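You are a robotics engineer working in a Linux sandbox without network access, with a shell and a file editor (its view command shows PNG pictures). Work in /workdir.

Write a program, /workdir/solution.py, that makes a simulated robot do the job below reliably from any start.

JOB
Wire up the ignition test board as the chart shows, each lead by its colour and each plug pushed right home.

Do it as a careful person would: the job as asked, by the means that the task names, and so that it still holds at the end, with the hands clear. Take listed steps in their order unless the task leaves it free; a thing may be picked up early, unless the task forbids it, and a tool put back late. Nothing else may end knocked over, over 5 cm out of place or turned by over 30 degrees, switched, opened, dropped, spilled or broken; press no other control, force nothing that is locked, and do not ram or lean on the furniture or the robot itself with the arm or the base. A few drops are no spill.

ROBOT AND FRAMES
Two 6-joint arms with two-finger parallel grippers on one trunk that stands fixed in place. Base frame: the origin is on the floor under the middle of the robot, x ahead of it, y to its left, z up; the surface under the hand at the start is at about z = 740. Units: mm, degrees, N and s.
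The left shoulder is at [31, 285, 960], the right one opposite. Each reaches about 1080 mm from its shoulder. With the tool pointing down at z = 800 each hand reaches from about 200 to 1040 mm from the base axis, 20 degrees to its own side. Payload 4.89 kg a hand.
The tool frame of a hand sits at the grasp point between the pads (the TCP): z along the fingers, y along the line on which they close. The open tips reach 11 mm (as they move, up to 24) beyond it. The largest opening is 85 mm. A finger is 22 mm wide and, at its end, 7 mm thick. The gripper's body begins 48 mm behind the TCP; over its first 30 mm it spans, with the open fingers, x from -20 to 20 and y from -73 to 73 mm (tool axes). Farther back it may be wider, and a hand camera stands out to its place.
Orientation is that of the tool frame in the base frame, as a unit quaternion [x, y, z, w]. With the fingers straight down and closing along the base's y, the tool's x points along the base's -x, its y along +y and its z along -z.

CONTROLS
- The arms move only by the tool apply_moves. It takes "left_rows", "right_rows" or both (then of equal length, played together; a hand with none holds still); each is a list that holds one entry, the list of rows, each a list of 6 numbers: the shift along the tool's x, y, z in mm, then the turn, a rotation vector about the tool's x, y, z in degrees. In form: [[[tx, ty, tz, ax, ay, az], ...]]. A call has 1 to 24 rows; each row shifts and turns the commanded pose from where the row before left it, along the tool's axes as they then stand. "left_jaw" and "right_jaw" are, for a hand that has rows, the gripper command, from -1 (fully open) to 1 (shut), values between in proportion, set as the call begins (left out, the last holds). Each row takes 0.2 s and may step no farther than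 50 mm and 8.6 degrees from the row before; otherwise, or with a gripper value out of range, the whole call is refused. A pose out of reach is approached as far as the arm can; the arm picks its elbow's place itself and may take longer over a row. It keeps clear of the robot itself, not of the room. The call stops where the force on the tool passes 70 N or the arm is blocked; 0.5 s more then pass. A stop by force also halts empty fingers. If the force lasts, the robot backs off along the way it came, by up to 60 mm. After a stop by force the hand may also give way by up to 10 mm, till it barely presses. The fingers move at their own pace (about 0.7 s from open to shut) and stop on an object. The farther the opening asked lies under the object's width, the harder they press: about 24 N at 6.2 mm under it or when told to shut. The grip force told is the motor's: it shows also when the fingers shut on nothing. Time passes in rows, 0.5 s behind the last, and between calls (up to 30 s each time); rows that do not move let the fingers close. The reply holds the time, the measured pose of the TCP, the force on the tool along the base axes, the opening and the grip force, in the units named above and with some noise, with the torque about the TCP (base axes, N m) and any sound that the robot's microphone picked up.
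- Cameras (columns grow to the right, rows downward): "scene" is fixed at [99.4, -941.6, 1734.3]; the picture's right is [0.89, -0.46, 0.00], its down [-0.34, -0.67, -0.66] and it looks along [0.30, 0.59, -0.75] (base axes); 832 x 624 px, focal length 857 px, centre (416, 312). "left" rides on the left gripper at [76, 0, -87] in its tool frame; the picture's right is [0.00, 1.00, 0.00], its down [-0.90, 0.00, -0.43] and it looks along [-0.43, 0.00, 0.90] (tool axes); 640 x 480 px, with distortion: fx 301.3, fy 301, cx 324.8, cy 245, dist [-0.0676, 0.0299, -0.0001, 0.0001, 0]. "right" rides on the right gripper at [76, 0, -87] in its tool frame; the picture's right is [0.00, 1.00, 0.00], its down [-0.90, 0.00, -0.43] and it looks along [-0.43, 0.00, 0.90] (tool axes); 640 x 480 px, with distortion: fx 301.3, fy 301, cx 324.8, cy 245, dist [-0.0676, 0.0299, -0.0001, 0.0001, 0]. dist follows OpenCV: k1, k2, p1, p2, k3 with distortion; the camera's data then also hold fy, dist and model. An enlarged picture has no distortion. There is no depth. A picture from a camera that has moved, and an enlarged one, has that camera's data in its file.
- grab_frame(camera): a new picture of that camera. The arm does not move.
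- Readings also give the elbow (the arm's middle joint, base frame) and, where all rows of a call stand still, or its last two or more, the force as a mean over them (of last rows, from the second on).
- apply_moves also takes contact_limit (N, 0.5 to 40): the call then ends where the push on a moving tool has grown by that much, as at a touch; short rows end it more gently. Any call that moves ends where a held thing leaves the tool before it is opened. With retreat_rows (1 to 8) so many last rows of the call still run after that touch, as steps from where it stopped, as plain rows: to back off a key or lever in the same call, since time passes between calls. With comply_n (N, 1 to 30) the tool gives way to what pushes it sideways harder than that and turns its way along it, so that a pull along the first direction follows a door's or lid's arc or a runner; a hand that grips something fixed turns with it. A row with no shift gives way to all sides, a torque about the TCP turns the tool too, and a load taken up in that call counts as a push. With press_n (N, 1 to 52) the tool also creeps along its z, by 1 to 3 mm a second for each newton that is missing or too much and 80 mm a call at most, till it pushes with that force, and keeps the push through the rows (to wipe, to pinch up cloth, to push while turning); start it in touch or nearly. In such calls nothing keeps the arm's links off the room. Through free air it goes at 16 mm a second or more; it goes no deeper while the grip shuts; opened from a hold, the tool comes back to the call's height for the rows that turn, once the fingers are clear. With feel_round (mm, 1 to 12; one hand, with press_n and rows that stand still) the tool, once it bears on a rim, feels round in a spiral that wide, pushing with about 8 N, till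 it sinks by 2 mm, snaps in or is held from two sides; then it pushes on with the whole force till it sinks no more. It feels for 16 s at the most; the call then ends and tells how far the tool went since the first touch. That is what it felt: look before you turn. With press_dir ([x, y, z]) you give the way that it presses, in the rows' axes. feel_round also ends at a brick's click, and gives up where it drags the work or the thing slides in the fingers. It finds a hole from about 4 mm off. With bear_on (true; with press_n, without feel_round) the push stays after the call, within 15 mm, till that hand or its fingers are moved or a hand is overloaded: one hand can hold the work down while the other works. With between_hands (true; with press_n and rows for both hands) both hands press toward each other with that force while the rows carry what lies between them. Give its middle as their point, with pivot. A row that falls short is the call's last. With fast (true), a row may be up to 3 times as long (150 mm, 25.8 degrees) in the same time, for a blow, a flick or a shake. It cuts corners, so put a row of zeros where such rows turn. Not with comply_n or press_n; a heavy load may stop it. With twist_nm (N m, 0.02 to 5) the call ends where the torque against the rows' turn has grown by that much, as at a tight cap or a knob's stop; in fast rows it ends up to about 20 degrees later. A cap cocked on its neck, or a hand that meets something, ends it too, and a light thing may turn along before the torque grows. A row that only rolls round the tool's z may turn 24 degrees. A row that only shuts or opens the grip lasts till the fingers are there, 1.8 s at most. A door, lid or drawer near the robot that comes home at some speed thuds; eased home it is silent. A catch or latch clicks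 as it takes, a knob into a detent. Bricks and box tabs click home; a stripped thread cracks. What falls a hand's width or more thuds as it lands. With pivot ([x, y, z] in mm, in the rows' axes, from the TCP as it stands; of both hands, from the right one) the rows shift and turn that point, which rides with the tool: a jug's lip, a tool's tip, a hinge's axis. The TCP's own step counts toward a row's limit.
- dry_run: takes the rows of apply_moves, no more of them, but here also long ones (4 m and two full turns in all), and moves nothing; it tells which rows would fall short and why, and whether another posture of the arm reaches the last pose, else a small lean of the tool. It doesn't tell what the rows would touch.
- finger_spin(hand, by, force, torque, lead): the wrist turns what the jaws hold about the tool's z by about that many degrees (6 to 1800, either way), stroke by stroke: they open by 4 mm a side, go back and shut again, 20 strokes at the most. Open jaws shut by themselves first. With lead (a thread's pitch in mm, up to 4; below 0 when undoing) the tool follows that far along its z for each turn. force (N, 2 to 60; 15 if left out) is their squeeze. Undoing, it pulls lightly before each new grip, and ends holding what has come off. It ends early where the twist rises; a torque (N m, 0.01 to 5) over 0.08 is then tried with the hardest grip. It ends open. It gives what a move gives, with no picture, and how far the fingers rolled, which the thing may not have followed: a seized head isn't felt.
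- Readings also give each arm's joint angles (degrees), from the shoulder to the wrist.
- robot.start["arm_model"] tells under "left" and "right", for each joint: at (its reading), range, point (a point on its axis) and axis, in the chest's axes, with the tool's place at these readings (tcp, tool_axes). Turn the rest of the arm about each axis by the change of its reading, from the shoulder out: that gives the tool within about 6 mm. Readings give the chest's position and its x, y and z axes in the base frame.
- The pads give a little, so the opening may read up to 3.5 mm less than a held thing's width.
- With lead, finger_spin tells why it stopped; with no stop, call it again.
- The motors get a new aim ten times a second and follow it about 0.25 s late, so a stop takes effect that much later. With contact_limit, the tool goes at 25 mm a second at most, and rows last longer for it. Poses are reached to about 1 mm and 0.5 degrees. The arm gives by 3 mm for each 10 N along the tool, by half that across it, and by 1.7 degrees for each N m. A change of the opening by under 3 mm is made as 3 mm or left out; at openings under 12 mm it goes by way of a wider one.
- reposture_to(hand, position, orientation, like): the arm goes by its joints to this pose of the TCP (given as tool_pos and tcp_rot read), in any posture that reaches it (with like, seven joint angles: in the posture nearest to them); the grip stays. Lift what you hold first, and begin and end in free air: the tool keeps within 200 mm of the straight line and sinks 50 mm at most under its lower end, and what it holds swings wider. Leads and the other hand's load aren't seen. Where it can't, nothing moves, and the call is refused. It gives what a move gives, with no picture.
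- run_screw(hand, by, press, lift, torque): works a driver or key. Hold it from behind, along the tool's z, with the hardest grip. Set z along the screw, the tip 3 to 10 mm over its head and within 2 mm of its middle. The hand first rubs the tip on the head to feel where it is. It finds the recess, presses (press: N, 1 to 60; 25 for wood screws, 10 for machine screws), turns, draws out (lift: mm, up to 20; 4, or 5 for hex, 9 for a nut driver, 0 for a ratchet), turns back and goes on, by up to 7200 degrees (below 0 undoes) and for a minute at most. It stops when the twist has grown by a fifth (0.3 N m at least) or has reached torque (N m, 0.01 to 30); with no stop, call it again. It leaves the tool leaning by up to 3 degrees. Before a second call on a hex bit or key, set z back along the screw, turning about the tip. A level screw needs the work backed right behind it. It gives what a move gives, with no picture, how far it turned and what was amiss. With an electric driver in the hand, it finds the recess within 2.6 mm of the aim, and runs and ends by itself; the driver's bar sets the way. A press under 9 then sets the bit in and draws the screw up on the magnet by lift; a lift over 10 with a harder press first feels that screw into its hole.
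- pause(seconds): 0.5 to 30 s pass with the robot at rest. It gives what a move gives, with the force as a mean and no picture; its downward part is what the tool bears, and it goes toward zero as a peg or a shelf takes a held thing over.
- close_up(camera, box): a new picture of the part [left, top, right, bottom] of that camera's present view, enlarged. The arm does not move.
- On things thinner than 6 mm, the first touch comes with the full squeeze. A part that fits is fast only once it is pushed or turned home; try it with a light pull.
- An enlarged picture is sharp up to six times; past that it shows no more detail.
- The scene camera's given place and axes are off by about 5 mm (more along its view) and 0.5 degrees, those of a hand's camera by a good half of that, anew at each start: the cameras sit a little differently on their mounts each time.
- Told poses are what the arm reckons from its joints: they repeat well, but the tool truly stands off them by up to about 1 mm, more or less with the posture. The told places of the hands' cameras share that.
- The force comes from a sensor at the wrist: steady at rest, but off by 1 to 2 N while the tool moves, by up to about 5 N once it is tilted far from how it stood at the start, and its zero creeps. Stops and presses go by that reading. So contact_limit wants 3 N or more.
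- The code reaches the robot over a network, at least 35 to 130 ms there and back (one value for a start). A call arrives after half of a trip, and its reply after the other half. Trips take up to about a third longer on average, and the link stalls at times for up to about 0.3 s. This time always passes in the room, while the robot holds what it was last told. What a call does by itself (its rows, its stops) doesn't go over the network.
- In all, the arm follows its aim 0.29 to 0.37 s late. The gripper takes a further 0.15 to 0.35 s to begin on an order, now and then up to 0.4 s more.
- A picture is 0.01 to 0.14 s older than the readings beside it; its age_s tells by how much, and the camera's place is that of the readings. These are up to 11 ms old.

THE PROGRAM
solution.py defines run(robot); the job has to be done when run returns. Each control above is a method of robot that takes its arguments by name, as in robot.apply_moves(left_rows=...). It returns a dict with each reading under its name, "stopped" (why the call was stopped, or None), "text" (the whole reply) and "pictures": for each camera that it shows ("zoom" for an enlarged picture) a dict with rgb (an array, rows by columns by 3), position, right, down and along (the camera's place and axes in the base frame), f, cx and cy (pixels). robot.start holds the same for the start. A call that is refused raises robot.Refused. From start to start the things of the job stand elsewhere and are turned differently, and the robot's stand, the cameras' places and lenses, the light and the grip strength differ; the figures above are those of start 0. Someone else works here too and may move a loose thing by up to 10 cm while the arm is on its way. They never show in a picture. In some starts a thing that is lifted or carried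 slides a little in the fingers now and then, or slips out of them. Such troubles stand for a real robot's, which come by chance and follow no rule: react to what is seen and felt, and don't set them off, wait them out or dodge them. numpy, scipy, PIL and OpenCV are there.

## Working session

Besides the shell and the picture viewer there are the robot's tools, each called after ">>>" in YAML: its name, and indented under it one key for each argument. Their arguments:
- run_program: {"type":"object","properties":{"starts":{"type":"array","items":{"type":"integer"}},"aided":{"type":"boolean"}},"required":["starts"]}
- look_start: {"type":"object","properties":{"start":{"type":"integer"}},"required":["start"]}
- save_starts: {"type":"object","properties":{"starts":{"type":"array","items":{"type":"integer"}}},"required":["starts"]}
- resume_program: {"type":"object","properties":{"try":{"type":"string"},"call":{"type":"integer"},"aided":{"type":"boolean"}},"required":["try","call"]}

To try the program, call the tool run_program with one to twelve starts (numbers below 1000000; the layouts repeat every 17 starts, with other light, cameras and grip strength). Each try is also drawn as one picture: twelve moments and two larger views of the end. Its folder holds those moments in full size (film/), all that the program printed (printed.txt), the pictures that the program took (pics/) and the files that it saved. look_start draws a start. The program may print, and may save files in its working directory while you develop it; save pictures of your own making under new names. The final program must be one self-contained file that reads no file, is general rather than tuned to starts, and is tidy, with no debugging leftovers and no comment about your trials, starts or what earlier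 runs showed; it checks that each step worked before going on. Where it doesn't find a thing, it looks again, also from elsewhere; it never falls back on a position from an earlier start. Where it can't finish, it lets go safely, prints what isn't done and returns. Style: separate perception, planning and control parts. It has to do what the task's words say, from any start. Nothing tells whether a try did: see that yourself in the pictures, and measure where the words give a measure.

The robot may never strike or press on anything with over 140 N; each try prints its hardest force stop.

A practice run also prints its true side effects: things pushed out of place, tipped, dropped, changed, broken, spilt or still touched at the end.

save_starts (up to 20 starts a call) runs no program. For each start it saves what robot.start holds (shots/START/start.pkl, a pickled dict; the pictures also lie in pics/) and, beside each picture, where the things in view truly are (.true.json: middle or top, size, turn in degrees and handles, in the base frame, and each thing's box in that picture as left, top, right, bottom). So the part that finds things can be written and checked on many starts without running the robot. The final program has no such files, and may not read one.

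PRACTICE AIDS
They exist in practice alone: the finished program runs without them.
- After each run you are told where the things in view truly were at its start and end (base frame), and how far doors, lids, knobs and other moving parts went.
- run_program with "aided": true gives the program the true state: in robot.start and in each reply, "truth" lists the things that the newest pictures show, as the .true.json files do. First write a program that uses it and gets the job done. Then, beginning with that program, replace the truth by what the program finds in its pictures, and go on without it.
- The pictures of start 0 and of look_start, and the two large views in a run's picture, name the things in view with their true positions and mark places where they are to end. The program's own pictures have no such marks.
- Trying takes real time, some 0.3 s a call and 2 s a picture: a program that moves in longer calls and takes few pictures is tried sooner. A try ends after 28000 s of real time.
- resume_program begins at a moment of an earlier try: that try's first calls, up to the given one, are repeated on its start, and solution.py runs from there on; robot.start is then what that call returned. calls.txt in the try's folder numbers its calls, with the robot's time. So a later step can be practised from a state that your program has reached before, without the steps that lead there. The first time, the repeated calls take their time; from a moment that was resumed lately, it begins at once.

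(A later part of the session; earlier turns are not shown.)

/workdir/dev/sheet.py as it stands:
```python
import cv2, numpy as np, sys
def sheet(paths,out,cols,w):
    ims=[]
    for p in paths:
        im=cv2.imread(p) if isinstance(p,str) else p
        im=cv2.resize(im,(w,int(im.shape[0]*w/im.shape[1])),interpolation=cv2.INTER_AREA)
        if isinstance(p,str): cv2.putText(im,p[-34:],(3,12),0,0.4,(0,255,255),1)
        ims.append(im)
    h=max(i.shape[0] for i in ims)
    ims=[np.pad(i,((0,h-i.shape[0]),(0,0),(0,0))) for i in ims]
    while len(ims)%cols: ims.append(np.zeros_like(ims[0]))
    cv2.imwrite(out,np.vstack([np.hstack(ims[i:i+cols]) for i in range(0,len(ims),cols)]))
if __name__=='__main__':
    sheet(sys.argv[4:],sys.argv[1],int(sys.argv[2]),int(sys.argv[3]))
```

View /workdir/runs/024_start53/film.png

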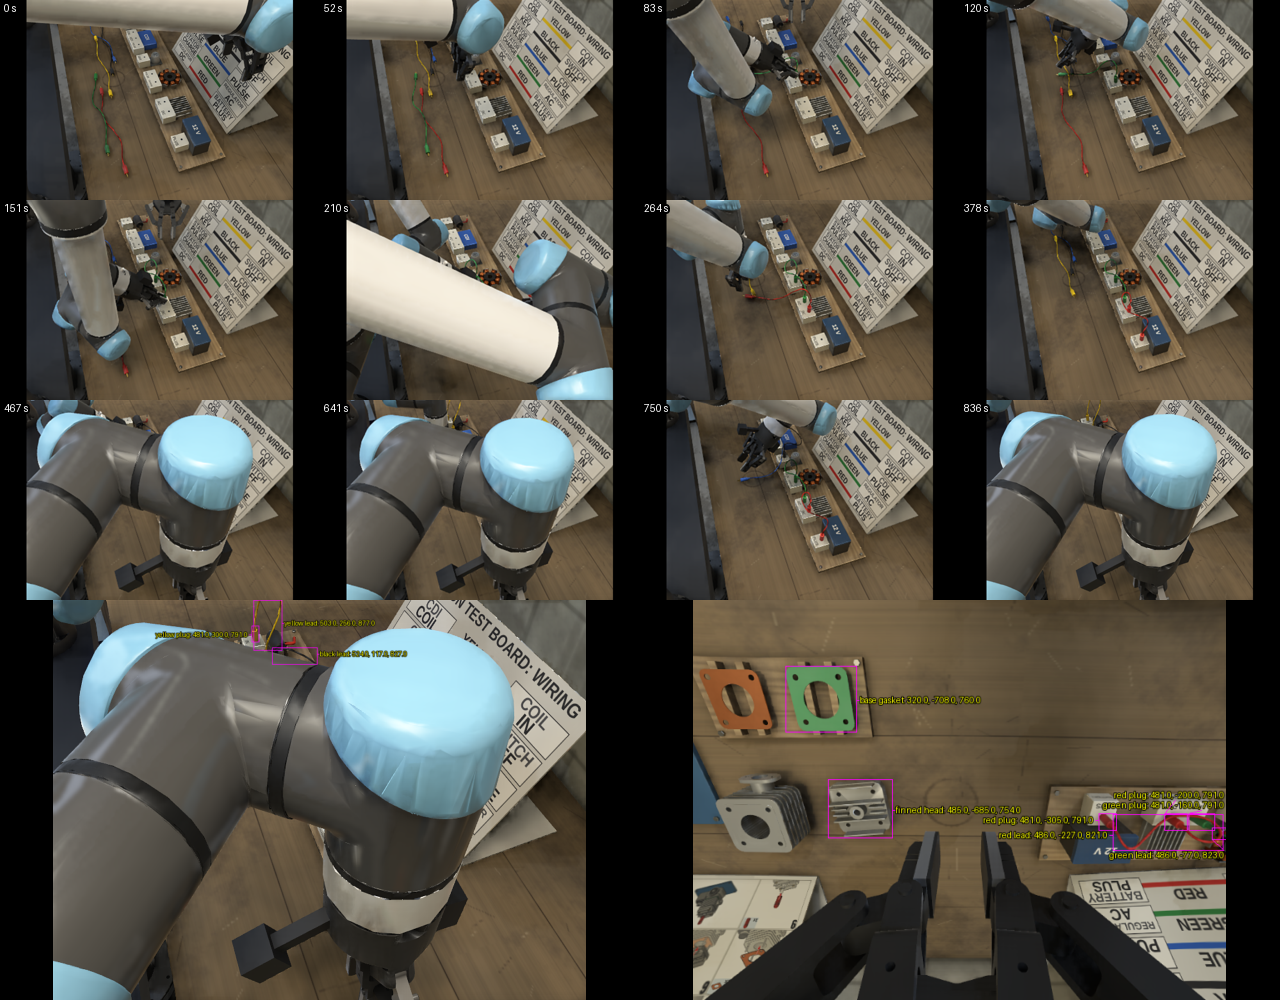

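```bash
cd /workdir && cat dev/pics.py | head -30; python dev/pics.py 024_start53 4 400 160 161 162 163 164 165 166 167 168 169 170 171
```

```text
import sys,glob,pickle,os
sys.path.insert(0,'/workdir/dev')
from sheet import sheet
def picfiles(run):
    fs=sorted(f for f in glob.glob(f'/workdir/runs/{run}/pics/*.png') if not os.path.basename(f).startswith('000_'))
    return sorted(fs,key=lambda f:int(os.path.basename(f).split('_')[0]))
if __name__=='__main__':
    fs=picfiles(sys.argv[1]); sheet([fs[int(p)-1] for p in sys.argv[4:]],'/workdir/dev/s1.png',int(sys.argv[2]),int(sys.argv[3]))Traceback (most recent call last):
  File "/workdir/dev/pics.py", line 8, in <module>
    fs=picfiles(sys.argv[1]); sheet([fs[int(p)-1] for p in sys.argv[4:]],'/workdir/dev/s1.png',int(sys.argv[2]),int(sys.argv[3]))
                                     ~~^^^^^^^^^^
IndexError: list index out of range
```

```bash
cd /workdir && ls runs/024_start53/pics/*.png | tail -3; python dev/pics.py 024_start53 4 400 157 158 159 160 161 162 163 164 165 166 167 168
```

```text
runs/024_start53/pics/566_zoom.png
runs/024_start53/pics/568_zoom.png
runs/024_start53/pics/571_zoom.png
```

View /workdir/dev/s1.png

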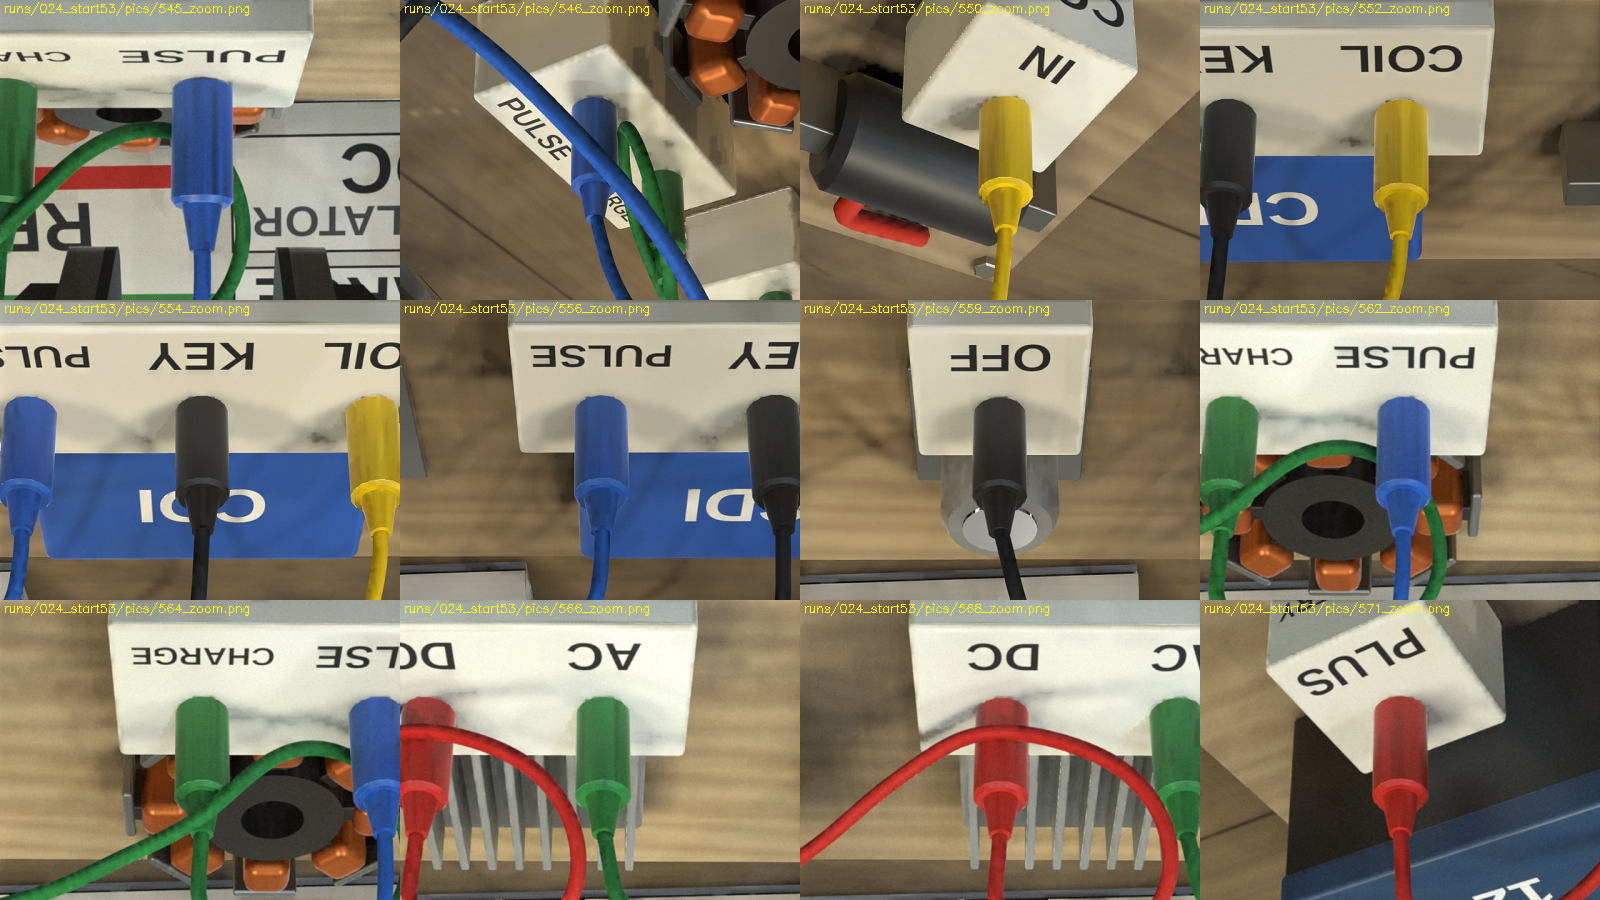

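```bash
cd /workdir && cat src/g_control.py
```

```text
# ======================================================================================
# Control: moving and looking
# ======================================================================================

class Link:
    """Passes calls to the robot, and keeps its newest readings and the sounds that it has heard."""

    def __init__(self, robot):
        self.robot, self.readings, self.sounds = robot, dict(robot.start), set()

    def call(self, control, **arguments):
        reply = getattr(self.robot, control)(**arguments)
        self.readings.update({key: value for key, value in reply.items() if key.startswith(HANDS)})
        heard = " ".join(line for line in reply["text"].splitlines() if line.startswith("heard"))
        if "pop" in heard:
            self.sounds.discard("snap")
        self.sounds |= {sound for sound in ("snap", "pop") if sound in heard}
        return reply


class Hand:
    """Moves one hand and takes its pictures."""

    def __init__(self, link, name):
        self.name, self.call, self.readings = name, link.call, link.readings
        self.model = ArmModel(link.readings["arm_model"][name], np.array(link.readings["chest position"]))
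        self.mount = Mount(np.zeros(3), np.zeros(3), np.ones(3))
        self.pose = Pose(self.position)
        self.resync()
        self.lens = View(link.readings["pictures"][name], name, self.mount)
        self.lens_place = (self.lens.told_position - self.position) @ self.axes
        self.lens_axes = self.axes.T @ self.lens.told_axes

    def read(self, what):
        return np.array(self.readings[f"{self.name}_{what}"], float)

    position = property(lambda self: self.read("tool_pos"))
    axes = property(lambda self: Rotation.from_quat(self.read("tcp_rot")).as_matrix())
    force = property(lambda self: self.read("ft_force"))
    opening = property(lambda self: round(float(self.read("opening")), 1))
    state = property(lambda self: ArmState(self.name, self.pose, self.read("joint angles")[self.model.moving], self.opening))

    def resync(self):
        """Take the measured pose as the commanded one, as the robot does after a stop."""
        self.commanded = self.position, self.axes
        side, along = self.axes[:, 1], self.axes[:, 2]
        yaw = self.pose.yaw + wrap(yaw_of(side) - 90 - self.pose.yaw)
        self.pose = Pose(self.position, yaw, float(np.degrees(np.arctan2(along @ heading(yaw), -along[2]))))

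    def trim(self):
        """At rest in free air, correct what the commanded pose is thought to be, so that errors don't add up."""
        askew = Rotation.from_matrix(self.commanded[1].T @ self.axes).magnitude() > np.radians(0.6)
        self.commanded = self.position, self.axes if askew else self.commanded[1]

    def move(self, waypoints, step=45.0, turn=8.0, opening=None, rest=1, **options):
        """Go through the waypoints and rest for some rows.  Returns why the robot stopped short, or None."""
        poses = interpolate(self.pose, list(waypoints) + [waypoints[-1]] * rest, step, turn)
        if opening is not None:
            options[f"{self.name}_jaw"] = float(np.clip(1 - 2 * opening / 85, -1, 1))
        while poses:
            rows = []
            while poses and len(rows) < 24:
                position, axes = self.commanded
                shift = (poses[0].position - position) @ axes
                spin = Rotation.from_matrix(axes.T @ poses[0].axes).as_rotvec(degrees=True)
                share = min(1.0, 49 / max(np.linalg.norm(shift), 1), 8.5 / max(np.linalg.norm(spin), 1))
                rows.append([round(float(x), 5) for x in share * np.r_[shift, spin]])
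                self.commanded = (position + share * axes @ shift,
                                  axes @ Rotation.from_rotvec(share * spin, degrees=True).as_matrix())
                if share == 1.0:
                    self.pose = poses.pop(0)
            reply = self.call("apply_moves", **{f"{self.name}_rows": [rows]}, **options)
            trouble = reply["stopped"] or next((remark for remark in reply if "out of reach" in remark), None)
            if trouble:
                self.resync()
                return trouble
        return None

    def settle(self, goal, **options):
        """Go to a pose in free air and take out what the arm falls short of it."""
        stopped = self.move([goal], step=12, turn=5, **options)
        for _ in range(2):
            if stopped or np.linalg.norm(goal.position - self.position) < 0.6:
                break
            self.trim()
            stopped = self.move([goal])
        return stopped

    def grip(self, opening):
        return self.move([self.pose], opening=opening, rest=0)

    def fingers(self, margin):
        balls = finger_balls(self.opening)
        return np.column_stack([balls[:, :3] @ self.axes.T + self.position, balls[:, 3] + margin])

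    def look(self):
        view = View(self.call("grab_frame", camera=self.name)["pictures"][self.name], self.name, self.mount)
        view.hide(self.fingers(2))
        return view

    def camera(self):
        """The camera's model as the hand now stands."""
        self.lens.told_position, self.lens.told_axes = self.position + self.axes @ self.lens_place, self.axes @ self.lens_axes
        self.lens.use_mount(self.mount.shift, self.mount.turn)
        return self.lens

    def sees(self, target):
        lens = self.camera()
        sight = unit(target - lens.position)
        fingers = self.fingers(6)
        past = np.linalg.norm(np.cross(fingers[:, :3] - lens.position, sight), axis=1) > fingers[:, 3]
        return lens.shows(lens.project(target), 25) and past.all()

    def look_closely(self, target, radius):
        """An enlarged picture of what lies within radius of the target."""
        lens = self.camera()
        half = np.clip(radius * lens.pixels_per_mm(target), 40, 220) * np.array([4 / 3, 1])
        middle = np.clip(lens.project(target), half, lens.size - half)
        box = [int(round(x)) for x in np.r_[middle - half, middle + half]]
        return View(self.call("close_up", camera=self.name, box=box)["pictures"]["zoom"], self.name, self.mount)


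class Robot:
    """The two hands, and moves that keep them clear of each other."""

    def __init__(self, robot):
        link = Link(robot)
        self.sounds = link.sounds
        self.hands = {name: Hand(link, name) for name in HANDS}
        self.room = Room(np.array([hand.model.points[0] for hand in self.hands.values()]))
        self.router = Router({name: hand.model for name, hand in self.hands.items()}, self.room)
        self.parked = {name: ArmState(name, parking_pose(name), hand.model.joints_for(parking_pose(name)), GRASP_OPENING)
                       for name, hand in self.hands.items()}

    def partner(self, hand):
        return self.hands[other(hand.name)]

    def nearest_first(self, place):
        return [self.hands[name] for name in hands_for(self.room.board, place)]

    def can_follow(self, hand, waypoints):
        return self.router.follow(hand.state, waypoints, self.router.body(self.partner(hand).state)) is not None

    def go(self, hand, goal, opening=None):
        """Travel to a pose past the other arm as it stands.  Returns whether the hand got there."""
        state = replace(hand.state, opening=max(hand.opening, opening or 0))
        route = self.router.route(state, goal, self.router.body(self.partner(hand).state))
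        if route is None or hand.move(route[0], opening=opening):
            return False
        hand.trim()
        return np.linalg.norm(hand.position - goal.position) < 8

    def park(self, hand):
        """Take a hand out of the way, by a step aside first if need be.  Returns whether it is there."""
        goal = parking_pose(hand.name)
        if np.linalg.norm(hand.position - goal.position) < 8 or self.go(hand, goal):
            return True
        inward = -np.sign(hand.position[1])
        for shift in ([0, 0, 40], [50, 0, 30], [0, 80 * inward, 30], [60, 100 * inward, 60], [-40, 0, 30]):
            aside = [hand.pose.moved(np.array(shift, float))]
            if self.can_follow(hand, aside) and not hand.move(aside, step=20) and self.go(hand, goal):
                return True
        return False

    def clear_for(self, hand):
        """Park the other hand, and this one first if it stands in its way."""
        partner = self.partner(hand)
        return self.park(partner) or (self.park(hand) and self.park(partner))

    def go_alone(self, hand, goal, opening=None):
        """Like go, but the other hand makes way if it has to."""
        if self.go(hand, goal, opening):
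            return True
        if not self.router.route(self.parked[hand.name], goal, self.router.body(self.parked[other(hand.name)])):
            return False
        return self.clear_for(hand) and (self.go(hand, goal, opening) or (self.park(hand) and self.go(hand, goal, opening)))
```

```bash
cd /workdir && cat src/h_job.py; cat runs/024_start53/pics/571_zoom.json | head -40
```

```text
# ======================================================================================
# Control: handling one plug
# ======================================================================================

# How far a plug is seen to stand proud of its socket.
FLUSH, PROUD = 0.4, 1.2   # at most, when it is home: by both cameras together, and by one alone
UNSNAPPED = 5.0           # when it has only been set in
LOOSE = 10.6              # at least, when it only leans in the hole's mouth


def holds_plug(hand):
    return 2 * BARREL_R - 2 < hand.opening < 2 * BARREL_R + 2.5


def rise(hand, opening):
    """Open the fingers and take the hand straight up out of the leads."""
    hand.grip(opening)
    hand.move([hand.pose.moved(HOVER * UP)], step=20)


def sight_plug(hand, plug, reach, swing):
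    view = hand.look_closely(plug.centre, 34 + reach)
    view.hide(hand.fingers(0))
    seen = track_plug(view, plug, reach, swing)
    contrast = min(barrel_contrasts([view], seen, wire_alongside=pin_shows(view, seen)), default=1)
    return seen if seen.score > PLUG_SEEN and contrast > 0.15 else None


def touch_down(hand, pose, beyond):
    """Lower the hand to a pose and so far beyond, the last of the way slowly.  Returns whether it met something."""
    for _ in range(2):
        touched = hand.move([pose.moved(2 * UP)], step=1.5, rest=0, contact_limit=4)
        if hand.position[2] < pose.position[2] + 5:
            return bool(hand.move([pose.moved(-beyond * UP)], step=0.6, contact_limit=4))
    return bool(touched)


def pick(room, hand, plug, lean):
    """From the hover, take the plug, following it if it moves.  Returns it in the tool frame, or None."""
    for _ in range(4):
        if plug is None or room.gripping_gap(grasp_pose(plug, lean), GRASP_OPENING) < 0:
            return None
        hand.move([grasp_pose(plug, lean).moved(15 * UP)], step=15, turn=6, opening=GRASP_OPENING)
        plug, before = sight_plug(hand, plug, 12, 30), plug
        if plug is not None and np.linalg.norm(plug.centre - before.centre) < 4 and plug.axis @ before.axis > 0.985:
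            break
    else:
        return None

    grasp = grasp_pose(plug, lean)
    on_bench = lowest_point(plug.centre, plug.axis) < BENCH_Z + 4 and plug.tilt < 15
    hand.move([grasp.moved(7 * UP)], step=6, rest=0)
    touched = touch_down(hand, grasp, 3 * on_bench)
    if hand.position[2] > grasp.position[2] + 3.5:
        return None
    plug = sight_plug(hand, plug, 8, 20)
    if plug is None or abs(plug.into_frame(hand.position, hand.axes).centre[1]) > GRASP_OPENING / 2 - BARREL_R + 1:
        return None
    hand.move([grasp_pose(plug, lean).at_height(hand.position[2] + (0.7 if touched else 0))], step=4, turn=4, rest=0)
    hand.grip(0)
    if not holds_plug(hand):
        return None
    held = plug.into_frame(hand.position, hand.axes)
    return replace(held, centre=held.centre * [1, 0, 1], axis=unit(held.axis * [1, 0, 1]))


class Plugging:
    """Brings a plug that hovers over its socket home, with the other hand's camera watching from the side."""

    def __init__(self, robot, hand, held, socket, yaw):
        self.robot, self.hand, self.watcher = robot, hand, robot.partner(hand)
        self.held, self.socket, self.yaw = held, socket, yaw
        self.offsets = {}
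        self.bottomed = False   # the snapped-in plug has borne a firm push, with the pads clear of the socket
        self.hold = hand.pose   # where the hand stood as it last held the plug

    @property
    def plug(self):
        return self.held.out_of_frame(self.hand.position, self.hand.axes)

    @property
    def depth(self):
        return self.socket[2] - self.plug.point(PIN_TIP)[2]

    @property
    def snapped(self):
        return "snap" in self.robot.sounds

    def pose(self, height):
        return upright_pose(self.held, self.socket + height * UP, self.yaw)

    def fits(self):
        """Whether there is room for the hand as it would have to lean."""
        return self.robot.room.hand_gap(self.pose(-HOME_DEPTH / 2), 2 * BARREL_R) > -1

    def look(self, find_holes=False):
        """Both cameras' views, each shifted so that the socket's hole is where it belongs."""
        views = [hand.look_closely(self.socket + max(14 - self.depth, 14) * UP * 0.8, 30) for hand in (self.hand, self.watcher)]
        for view in views:
            pixel = find_hole(view, self.socket, 4) if find_holes else None
            if pixel is not None:
                self.offsets[view.hand] = view.offset_to(self.socket, pixel)
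            view.position = view.position + self.offsets.get(view.hand, 0)
        fingers = self.hand.fingers(0.5)
        closing = self.hand.axes[:, 1]
        views[1].hide(fingers[((fingers[:, :3] - self.hand.position) @ closing) * ((views[1].position - self.socket) @ closing) > 0])
        return views

    def measure(self, views, reach, swing):
        """Learn how the plug sits in the fingers.  Returns whether it was seen."""
        seen = fit_held_plug(views, self.plug, self.hand.axes[:, 1], reach, swing)
        if seen.score > HELD_SEEN:
            self.held = seen.into_frame(self.hand.position, self.hand.axes)
        return seen.score > HELD_SEEN

    def watch_from(self, pose, picky):
        """Bring the other hand's camera to that pose and find the plug and, if picky, the hole."""
        self.offsets = {}
        if self.hand.settle(self.pose(18)) or not self.robot.go(self.watcher, pose) or not holds_plug(self.hand):
            return False
        views = self.look(find_holes=True)
        return (self.watcher.name in self.offsets or not picky) and self.measure(views, 9, 32)

    def line_up(self, picky):
        """Stand the plug upright just over the hole.  Returns whether that was seen; if picky, by its pin."""
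        for tolerance in (0.8, 0.8, 1.0, 1.2):
            if not self.fits():
                return False
            if self.plug.tilt < 84:
                self.hand.move([self.pose(max(-self.depth, 10))], step=10, turn=6, rest=0)
            if self.hand.settle(self.pose(3.5)) or not holds_plug(self.hand):
                return False
            views = self.look()
            if not self.measure(views, 3, 8) or (picky and not pin_shows(views[1], self.plug)):
                return False
            if np.linalg.norm((self.plug.point(PIN_TIP) - self.socket)[:2]) < tolerance and self.plug.tilt > 86:
                return True
        return False

    def feel_for_hole(self):
        """Let the pin slide round on the rim.  Returns whether it sank in."""
        hand = self.hand
        hand.move([hand.pose.at_height(hand.position[2] + 0.5)], step=4)
        ending = hand.move([hand.pose], press_n=12, feel_round=4, press_dir=[float(x) for x in -UP @ hand.axes])
        hand.resync()
        return "sank" in (ending or "") and self.depth > 3.4

    def stands_in_hole(self):
        """Ease off and look whether the plug is upright with its pin in the socket."""
        self.hand.move([self.hand.pose.at_height(self.hand.position[2])], step=3)
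        return (self.measure(self.look(), 9, 32) and self.plug.tilt > 80 and self.depth > 3
                and np.linalg.norm((self.plug.point(PIN_TIP) - self.socket)[:2]) < 3)

    def drive(self, start, commands, rest_force):
        """Command the hand so far under a pose, step by step, till the push is firm.

        It ends early if the pads reach the socket or the plug begins to work out of them."""
        hand, width = self.hand, self.hand.opening
        for command in commands:
            stopped = hand.move([start.moved(-command * UP)], step=2, rest=2)
            load = hand.force[2] - rest_force
            if stopped or (hand.position + hand.axes @ PAD_CORNER)[2] < SOCKET_Z + 1.1 or hand.opening < width - 0.75:
                return
            self.bottomed |= self.snapped and load > 12
            if load > (21 if self.snapped else 30):
                return

    def push(self):
        """Push the plug in, and on after its snap.  Returns False if the pin didn't find the hole."""
        hand = self.hand
        self.robot.sounds.discard("snap")
        top = hand.pose.moved(self.socket - self.plug.point(PIN_TIP))
        hand.move([top.moved(1.5 * UP)], rest=3)
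        rest_force = hand.force[2]
        hand.move([top.moved(-6.5 * UP)], step=2, rest=3)
        on_rim = self.depth < 3.4 and hand.force[2] - rest_force > 7
        if not on_rim or self.feel_for_hole():
            top = hand.pose.at_height(top.position[2])
            self.drive(top, np.arange(14, 27, 2.5), rest_force)
            if self.snapped or self.stands_in_hole():
                return True
        hand.move([top.moved(12 * UP)], step=4)
        return False

    def plug_in(self):
        """Line up and push, watching from another side if that fails.  Returns whether the pin went in."""
        good, poor = watch_poses(self.robot.room, self.watcher.name, self.socket, self.yaw)
        pushes = 0
        for picky, pose in product((True, False), good + poor):
            if pushes == 3 or not holds_plug(self.hand) or not self.fits():
                break
            known = self.held
            if not (self.watch_from(pose, picky) and self.line_up(picky)):
                self.held = known
            elif self.push():
                return True
            else:
                pushes += 1
        return False

    def let_go(self):
        """Take the push off the plug, and open the fingers."""
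        hand = self.hand
        if holds_plug(hand):
            self.hold = replace(hand.pose, position=hand.position)
        hand.move([hand.pose.at_height(hand.position[2] - 0.5)], step=3, rest=0)
        hand.grip(RELEASE_OPENING)

    def standing(self):
        """Draw back from the released plug.  Returns how far it stands proud, or None if it isn't in the socket."""
        self.hand.move([stood_off(self.hold)], step=14)
        views = [hand.look_closely(self.socket + 14 * UP, 30) for hand in (self.hand, self.watcher)]
        for view in views:
            view.position = view.position + self.offsets.get(view.hand, 0)
        return standing_height(views, self.held.colour, self.socket)

    def beside(self, short, height):
        """The last hold, but with the pads' low corners so far short of the hole and so high over the socket."""
        closing = self.hold.axes[:, 1]
        corner = self.socket + ((self.hold.position - self.socket) @ closing) * closing - short * heading(self.hold.yaw)
        return pose_with(PAD_CORNER, np.r_[corner[:2], SOCKET_Z + height], self.hold.yaw, self.hold.pitch)

    def regrip_pose(self, proud):
        """As deep a grip as there is room for, from which the pads stay clear of the socket till the plug is home."""
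        short = next((s for s in (7, 9) if self.robot.room.hand_gap(self.beside(s, 3), RELEASE_OPENING) > 0), 11)
        return self.beside(short, 4 + np.clip(proud, 0.5, 9))

    def take_again(self, grip):
        """Grip the plug as it stands in the socket.  Returns the upward force at rest, or None if it isn't held."""
        hand = self.hand
        if hand.settle(grip):
            return None
        hand.move([grip], rest=3)
        rest_force = hand.force[2]
        hand.grip(0)
        return rest_force if holds_plug(hand) else None

    def push_again(self, proud):
        grip = self.regrip_pose(proud)
        rest_force = self.take_again(grip)
        if rest_force is not None:
            self.drive(grip, np.arange(5, 14 + proud, 2.5), rest_force)
        self.let_go()

    def push_home(self, proud):
        """Push the released plug again till it has bottomed.  Returns how far it stands proud then, or None."""
        for _ in range(3):
            if not self.bottomed:
                self.push_again(proud or 0.0)
            proud = self.standing()
            if self.bottomed or (proud is None and not self.snapped):
                break
        return proud

    def loosen(self, proud):
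        """Draw the plug out of its snap and leave it standing in the hole."""
        hand, grip = self.hand, self.regrip_pose(proud)
        if self.take_again(grip) is not None:
            self.bottomed = False
            for lift in np.arange(3, 10, 1.5):
                if hand.move([grip.moved(lift * UP)], step=2, rest=2) or hand.position[2] > grip.position[2] + 3:
                    break
            if hand.position[2] > grip.position[2] + 5:
                hand.move([grip.moved(-4 * UP)], step=0.6, contact_limit=4)
        self.let_go()

    def comb(self):
        """With a pad on each side of the loosened plug, draw a wire out from under its barrel."""
        hand = self.hand
        short = next((s for s in (-3, 0, 3) if self.robot.room.gripping_gap(self.beside(s, 2), RELEASE_OPENING) > -2), None)
        if short is not None and not hand.settle(self.beside(short, 18)):
            hand.move([self.beside(short, 2), self.beside(12, 2)], step=3, contact_limit=10)
            hand.move([hand.pose.moved(16 * UP)], step=6)

    def secure(self):
        """Let go, and see that the plug is home.  Returns whether it is in the socket.

        One that has bottomed and still stands proud sits on a wire."""
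        self.let_go()
        proud = self.push_home(0.0 if self.snapped else UNSNAPPED)
        if self.bottomed and proud is not None and proud > FLUSH:
            self.loosen(proud)
            self.comb()
            proud = self.push_home(self.standing())
        return self.snapped if proud is None else proud < LOOSE


def withdraw(robot, hand):
    """Draw back from the board's leads along the fingers as far as the arm can."""
    for distance in (70, 45, 20):
        way = [hand.pose.moved(-distance * hand.pose.axes[:, 2])]
        if robot.can_follow(hand, way):
            hand.move(way, step=25, rest=0)
            return


def put_back(hand, grasp, way):
    """Carry a plug that is still held back along the way to where it was taken, and let go."""
    if hand.opening > 2 and not hand.move(way[::-1] + [grasp.moved(12 * UP)], step=20, turn=7, rest=0):
        hand.move([grasp.moved(UP)], step=3, contact_limit=4)
    rise(hand, GRASP_OPENING)


# ======================================================================================
# Control: the whole job
# ======================================================================================

class Job:
    MOST_STEPS = 50
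    MOST_SHIFTS = 3   # in a row for one lead, before an awkward grasp is tried anyway
    MOST_UNCROSSINGS = 6
    MOST_IDLE = 8     # steps in a row in which nothing could be tried

    def __init__(self, robot):
        self.robot = Robot(robot)
        self.room = self.robot.room
        self.ends = {colour: [] for colour in WIRING}   # each lead's loose ends as last seen
        self.shifts = Counter()                         # since the lead's last transfer was tried
        self.setbacks = Counter()                       # steps since its last plug went in
        self.pluggings = {}                             # by socket: how its plug was put in
        self.steps = self.uncrossings = self.idle = 0

    @property
    def board(self):
        return self.room.board

    def unfinished(self):
        return [colour for colour in WIRING if self.room.empty_sockets(colour)]

    # ---------------------------------------------------------------- looking round

    def find_board(self, aside):
        """Find the row of sockets, and from it how the hand cameras sit.  Returns whether that worked.

        All the viewpoints are moved by aside."""
        views = []
        for x, y in ((480, 220), (560, 160), (420, 320)):
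            for hand, side in zip(self.robot.hands.values(), (1, -1)):
                if self.robot.go(hand, Pose(np.array([x - aside, side * y, 1030.0]))):
                    views.append(hand.look())
            self.room.board = match_board(np.concatenate([spot_holes(view) for view in views] or [np.zeros((0, 3))]))
            if self.board is not None:
                break
        else:
            return False
        survey = []
        for hand, along in zip(self.robot.hands.values(), (130 + aside, 480 - aside)):
            for pose in (pose_looking_at(self.board.place(along, -30, SOCKET_Z), 210, 0, 25),
                         pose_looking_at(self.board.place(along, -20, SOCKET_Z), 280, 70 if along > 300 else -70, 25)):
                if self.robot.go_alone(hand, pose):
                    views.append(hand.look())
            survey += self.look_round(self.board.place(along, -125, BENCH_Z))
        mounts = {name: hand.mount for name, hand in self.robot.hands.items()}
        for reach in (12, 4):
            self.room.board, sightings = calibrate(views + survey, self.board, mounts, reach)
        if min(map(len, sightings.values())) < 4:
            return False
        for name, mount in mounts.items():
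            mount.white = white_of(sightings[name], self.board)
        self.note_leads(survey)
        return True

    def look_round(self, place):
        """Up to three views of a place, taken by the nearer hand as far as it can."""
        views = []
        for poses in survey_poses(place):
            for hand, pose in product(self.robot.nearest_first(place), poses):
                if self.robot.go_alone(hand, pose, opening=GRASP_OPENING):
                    views.append(hand.look())
                    break
        return views

    def note_leads(self, views):
        """Remember the loose ends that the views show.  Returns the colours of the leads seen whole."""
        whole = set()
        for colour in self.unfinished():
            ends = find_lead(views, colour, self.room)
            if len(ends) == len(self.room.empty_sockets(colour)):
                whole.add(colour)
            if len(ends) >= len(self.ends[colour]):
                self.ends[colour] = ends
        for colour in whole:
            self.ends[colour] = [replace(end, crossings=find_crossings(views, end, self.others(colour)))
                                 for end in self.ends[colour]]
        return whole

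    def others(self, colour):
        return [end for name in self.unfinished() if name != colour for end in self.ends[name]]

    def search(self, colour):
        """Look for a lead where it is thought to be, then farther afield.  Returns the leads seen whole."""
        points = [self.board.socket(name) for name in WIRING[colour] if name in self.room.plugged]
        points += [end.plug.centre for end in self.ends[colour]]
        along = self.board.local(np.mean(points or [self.board.socket(name) for name in WIRING[colour]], axis=0))[0]
        self.ends[colour], views = [], []
        for aside, back in ((0, -125), (0, -20), (-170, -150), (170, -150)):
            views += self.look_round(self.board.place(along + aside, back, BENCH_Z))
            whole = self.note_leads(views)
            while self.unmask(colour, views):
                self.ends[colour] = []
                whole = self.note_leads(views)
            if colour in whole:
                break
        return whole

    def unmask(self, colour, views):
        """Look closely at the lead's doubtful plugs.  Returns whether one of them newly turned out to be none."""
        for plug in (end.plug for end in self.ends[colour] if views):
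            hand = self.robot.hands[views[-1].hand]
            if (colour == "black" or plug.score < 0.4) and not self.room.is_phantom(colour, plug.centre) and hand.sees(plug.centre):
                if sight_plug(hand, plug, 4, 10) is None:
                    self.room.phantoms.append(plug)
                    return True
        return False

    # ---------------------------------------------------------------- choosing

    def strategy(self, colour):
        clutter = [end.balls for end in self.others(colour)]
        return Strategy(self.room, colour, self.ends[colour], np.vstack(clutter + [np.zeros((0, 4))]))

    def covers(self, colour):
        """The loose leads that lie on this one."""
        return {c.colour for end in self.ends[colour] for c in end.crossings if not c.on_top} & set(self.unfinished())

    def burden(self, colour):
        """Leads that lie on top go first, then those half plugged in, then the easy ones."""
        ends, begun = self.ends[colour], len(self.room.empty_sockets(colour)) == 1
        cost = min(self.strategy(colour).transfers()[0].cost, 2.5) if ends else 0
        return cost + 4 * len(self.covers(colour)) - 3 * begun + 1.5 * max(self.setbacks[colour] - 2, 0)

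    def next_lead(self):
        """The lead to go on with, freshly seen."""
        fresh, searched = set(), set()
        while True:
            colour = min(self.unfinished(), key=self.burden)
            if colour in fresh | searched:
                return colour
            fresh |= self.search(colour)
            searched.add(colour)

    def uncrossing(self, colour, reach):
        """If even this lead lies under another, they are twisted together: a shift that parts them, or None."""
        tangle = {name: self.ends[name] for name in sorted(self.covers(colour) | {colour})}
        if len(tangle) == 1 or self.uncrossings == self.MOST_UNCROSSINGS:
            return None
        options = [shift for name in tangle for shift in self.strategy(name).uncrossings(tangle)]
        found = reach.first_possible(sorted(options, key=lambda option: option.cost)[:60])
        self.uncrossings += bool(found)
        return found

    # ---------------------------------------------------------------- acting

    def step(self):
        """Plug in one more end, or lay a lead better for that."""
        colour = self.next_lead()
        reach = Reach(self.robot.router, self.robot.parked)
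        move, how = (self.uncrossing(colour, reach)
                     or reach.next_move(self.strategy(colour), may_shift=self.shifts[colour] < self.MOST_SHIFTS))
        self.steps += 1
        self.idle = 0 if move else self.idle + 1
        self.setbacks[colour] += 1 if move else 2
        if isinstance(move, Shift):
            self.shifts[colour] += move.then is not None
            self.shift(move, self.robot.hands[how])
            self.room.tried["pinch"].append(move.pinch.position)
        elif move:
            self.shifts[colour] = 0
            if self.transfer(move, how):
                self.setbacks[colour] = 0
            else:
                self.room.tried["grasp"].append(move.plug.centre)

    def come_over(self, hand, pose):
        return self.robot.clear_for(hand) and self.robot.go_alone(hand, pose.moved(HOVER * UP), opening=44)

    def confirm(self, hand, plug):
        """The plug as it is seen from the hover, or None if it isn't there."""
        seen = sight_plug(hand, plug, 18, 40)
        if seen is None:
            self.room.phantoms.append(plug)
        return seen

    def shift(self, shift, hand):
        """Take hold of the lead and lay it elsewhere, without tugging at it."""
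        if not self.come_over(hand, shift.pinch):
            return
        pinch = shift.pinch
        if hand.sees(shift.plug.centre):
            seen = self.confirm(hand, shift.plug)
            if seen is None:
                return
            corrected = pinch.moved((seen.centre - shift.plug.centre) * [1, 1, 0])
            if np.linalg.norm(pinch.position - seen.centre) < 40 and self.room.gripping_gap(corrected, shift.opening) > 0:
                pinch = corrected
        hand.move([pinch.moved(30 * UP)], step=16, rest=2, opening=shift.opening)
        hand.settle(pinch.moved(14 * UP))
        touch_down(hand, pinch, 2)
        if hand.position[2] < pinch.position[2] + 4:
            hand.move([hand.pose.at_height(hand.position[2] + 0.5)], rest=0)
            hand.grip(0)
            hand.move(shift.way, step=12, rest=0, contact_limit=8)
        rise(hand, shift.opening + 6)

    def transfer(self, transfer, manner):
        """Take the plug to its socket.  Returns whether it is in."""
        robot, hand = self.robot, self.robot.hands[manner.hand]
        colour, socket = transfer.plug.colour, self.board.socket(transfer.socket)
        plug = self.come_over(hand, grasp_pose(transfer.plug, manner.lean)) and self.confirm(hand, transfer.plug)
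        if not plug:
            return False
        held = pick(self.room, hand, plug, manner.lean)
        if held is None:
            rise(hand, GRASP_OPENING)
            return False

        grasp = hand.pose
        way = carry_way(self.board, grasp, held, socket, manner.yaw)
        if hand.move(way, step=20, turn=7) or not holds_plug(hand):
            put_back(hand, grasp, way[:1])
            return False
        plugging = Plugging(robot, hand, held, socket, manner.yaw)
        if not plugging.plug_in():
            self.room.mishaps[transfer.socket, manner.hand, manner.yaw] += 1
            robot.park(plugging.watcher)
            put_back(hand, grasp, way)
            return False

        is_in = plugging.secure()
        if is_in:
            self.room.plugged[transfer.socket] = colour
            self.pluggings[transfer.socket] = plugging
            self.ends[colour] = [end for end in self.ends[colour] if end.plug is not transfer.plug]
        withdraw(robot, hand)
        robot.clear_for(hand)
        return is_in

    # ---------------------------------------------------------------- checking

    def examine(self, name):
        """How far the plug in that socket stands proud, or None.  A socket that has lost its plug is noted as empty.

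        A wire may hide the plug's foot, so one that doesn't look home is looked at from other sides too."""
        socket, heights = self.board.socket(name), []
        for yaw, pitch in ((0, 38), (30, 38), (-30, 38), (0, 15)):
            pose = pose_looking_at(socket + 12 * UP, 260, self.board.yaw + yaw, pitch)
            hand = next((hand for hand in self.robot.nearest_first(socket) if self.robot.go_alone(hand, pose)), None)
            if hand is None:
                continue
            view = hand.look_closely(socket + 12 * UP, 30)
            proud = standing_height([view], self.room.plugged[name], socket)
            if proud is not None:
                heights.append(proud)
                if np.median(heights) <= PROUD:
                    break
            elif find_hole(view, socket, 3) is not None:
                heights = [np.inf]
                break
        proud = float(np.median(heights)) if heights else None
        if heights and proud > LOOSE:
            del self.room.plugged[name]
            return None
        return proud

    def press_again(self, plugging, proud):
        """Go back to a plug that stands proud and push it home, if there is still room for the hand."""
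        hand, grip = plugging.hand, plugging.regrip_pose(proud)
        if self.robot.go_alone(hand, stood_off(grip), opening=RELEASE_OPENING) and self.robot.can_follow(hand, [grip]):
            self.robot.sounds.discard("snap")
            plugging.push_again(proud)
            withdraw(self.robot, hand)

    def inspect(self):
        """Look at every plugged socket, and press what stands proud.  Returns those not seen to be right."""
        self.robot.sounds.discard("pop")
        faults = []
        for name in sorted(self.room.plugged, key=SOCKETS.get):
            proud = self.examine(name)
            for _ in range(2):
                if proud is not None and proud > PROUD:
                    self.press_again(self.pluggings[name], proud)
                    proud = self.examine(name)
            if name in self.room.plugged and (proud is None or proud > PROUD):
                faults.append(name)
        return faults

    def may_go_on(self):
        return bool(self.unfinished()) and self.steps < self.MOST_STEPS and self.idle < self.MOST_IDLE

    def missing(self):
        return [f"no {colour} plug in {name}" for colour in WIRING for name in self.room.empty_sockets(colour)]

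    def work(self):
        """Do the job.  Returns what is left undone."""
        if not any(self.find_board(aside) for aside in (0, 45)):
            return ["the board wasn't found, so no lead is plugged in"]
        faults = []
        while self.may_go_on():
            self.step()
            if "pop" in self.robot.sounds or not self.may_go_on():
                faults = self.inspect()
        return self.missing() + [f"the plug in {name} wasn't seen to be home" for name in faults]

    def stand_back(self):
        """Set down what is still held, and take both hands away."""
        for hand in self.robot.hands.values():
            if hand.read("grip_force") > 8:
                hand.move([hand.pose.at_height(BENCH_Z + PAD_TIP + 3)], step=1.5, contact_limit=4)
                rise(hand, GRASP_OPENING)
        for hand in list(self.robot.hands.values()) * 2:
            self.robot.park(hand)


def run(robot):
    job = Job(robot)
    try:
        undone = job.work()
    except robot.Refused as refusal:
        undone = job.missing() + [f"the robot refused a call ({refusal})"]
    finally:
        job.stand_back()
    print("Not done: " + "; ".join(undone) if undone else "All five leads are plugged in as the chart shows.")
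{"position": [308.2, -206.6, 962.1], "right": [0.4961, 0.8682, 0.0073], "down": [0.3866, -0.2284, 0.8935], "along": [0.7775, -0.4405, -0.449], "f": 1778.8, "cx": 333.7, "cy": 663.2, "age_s": 0.082}
```

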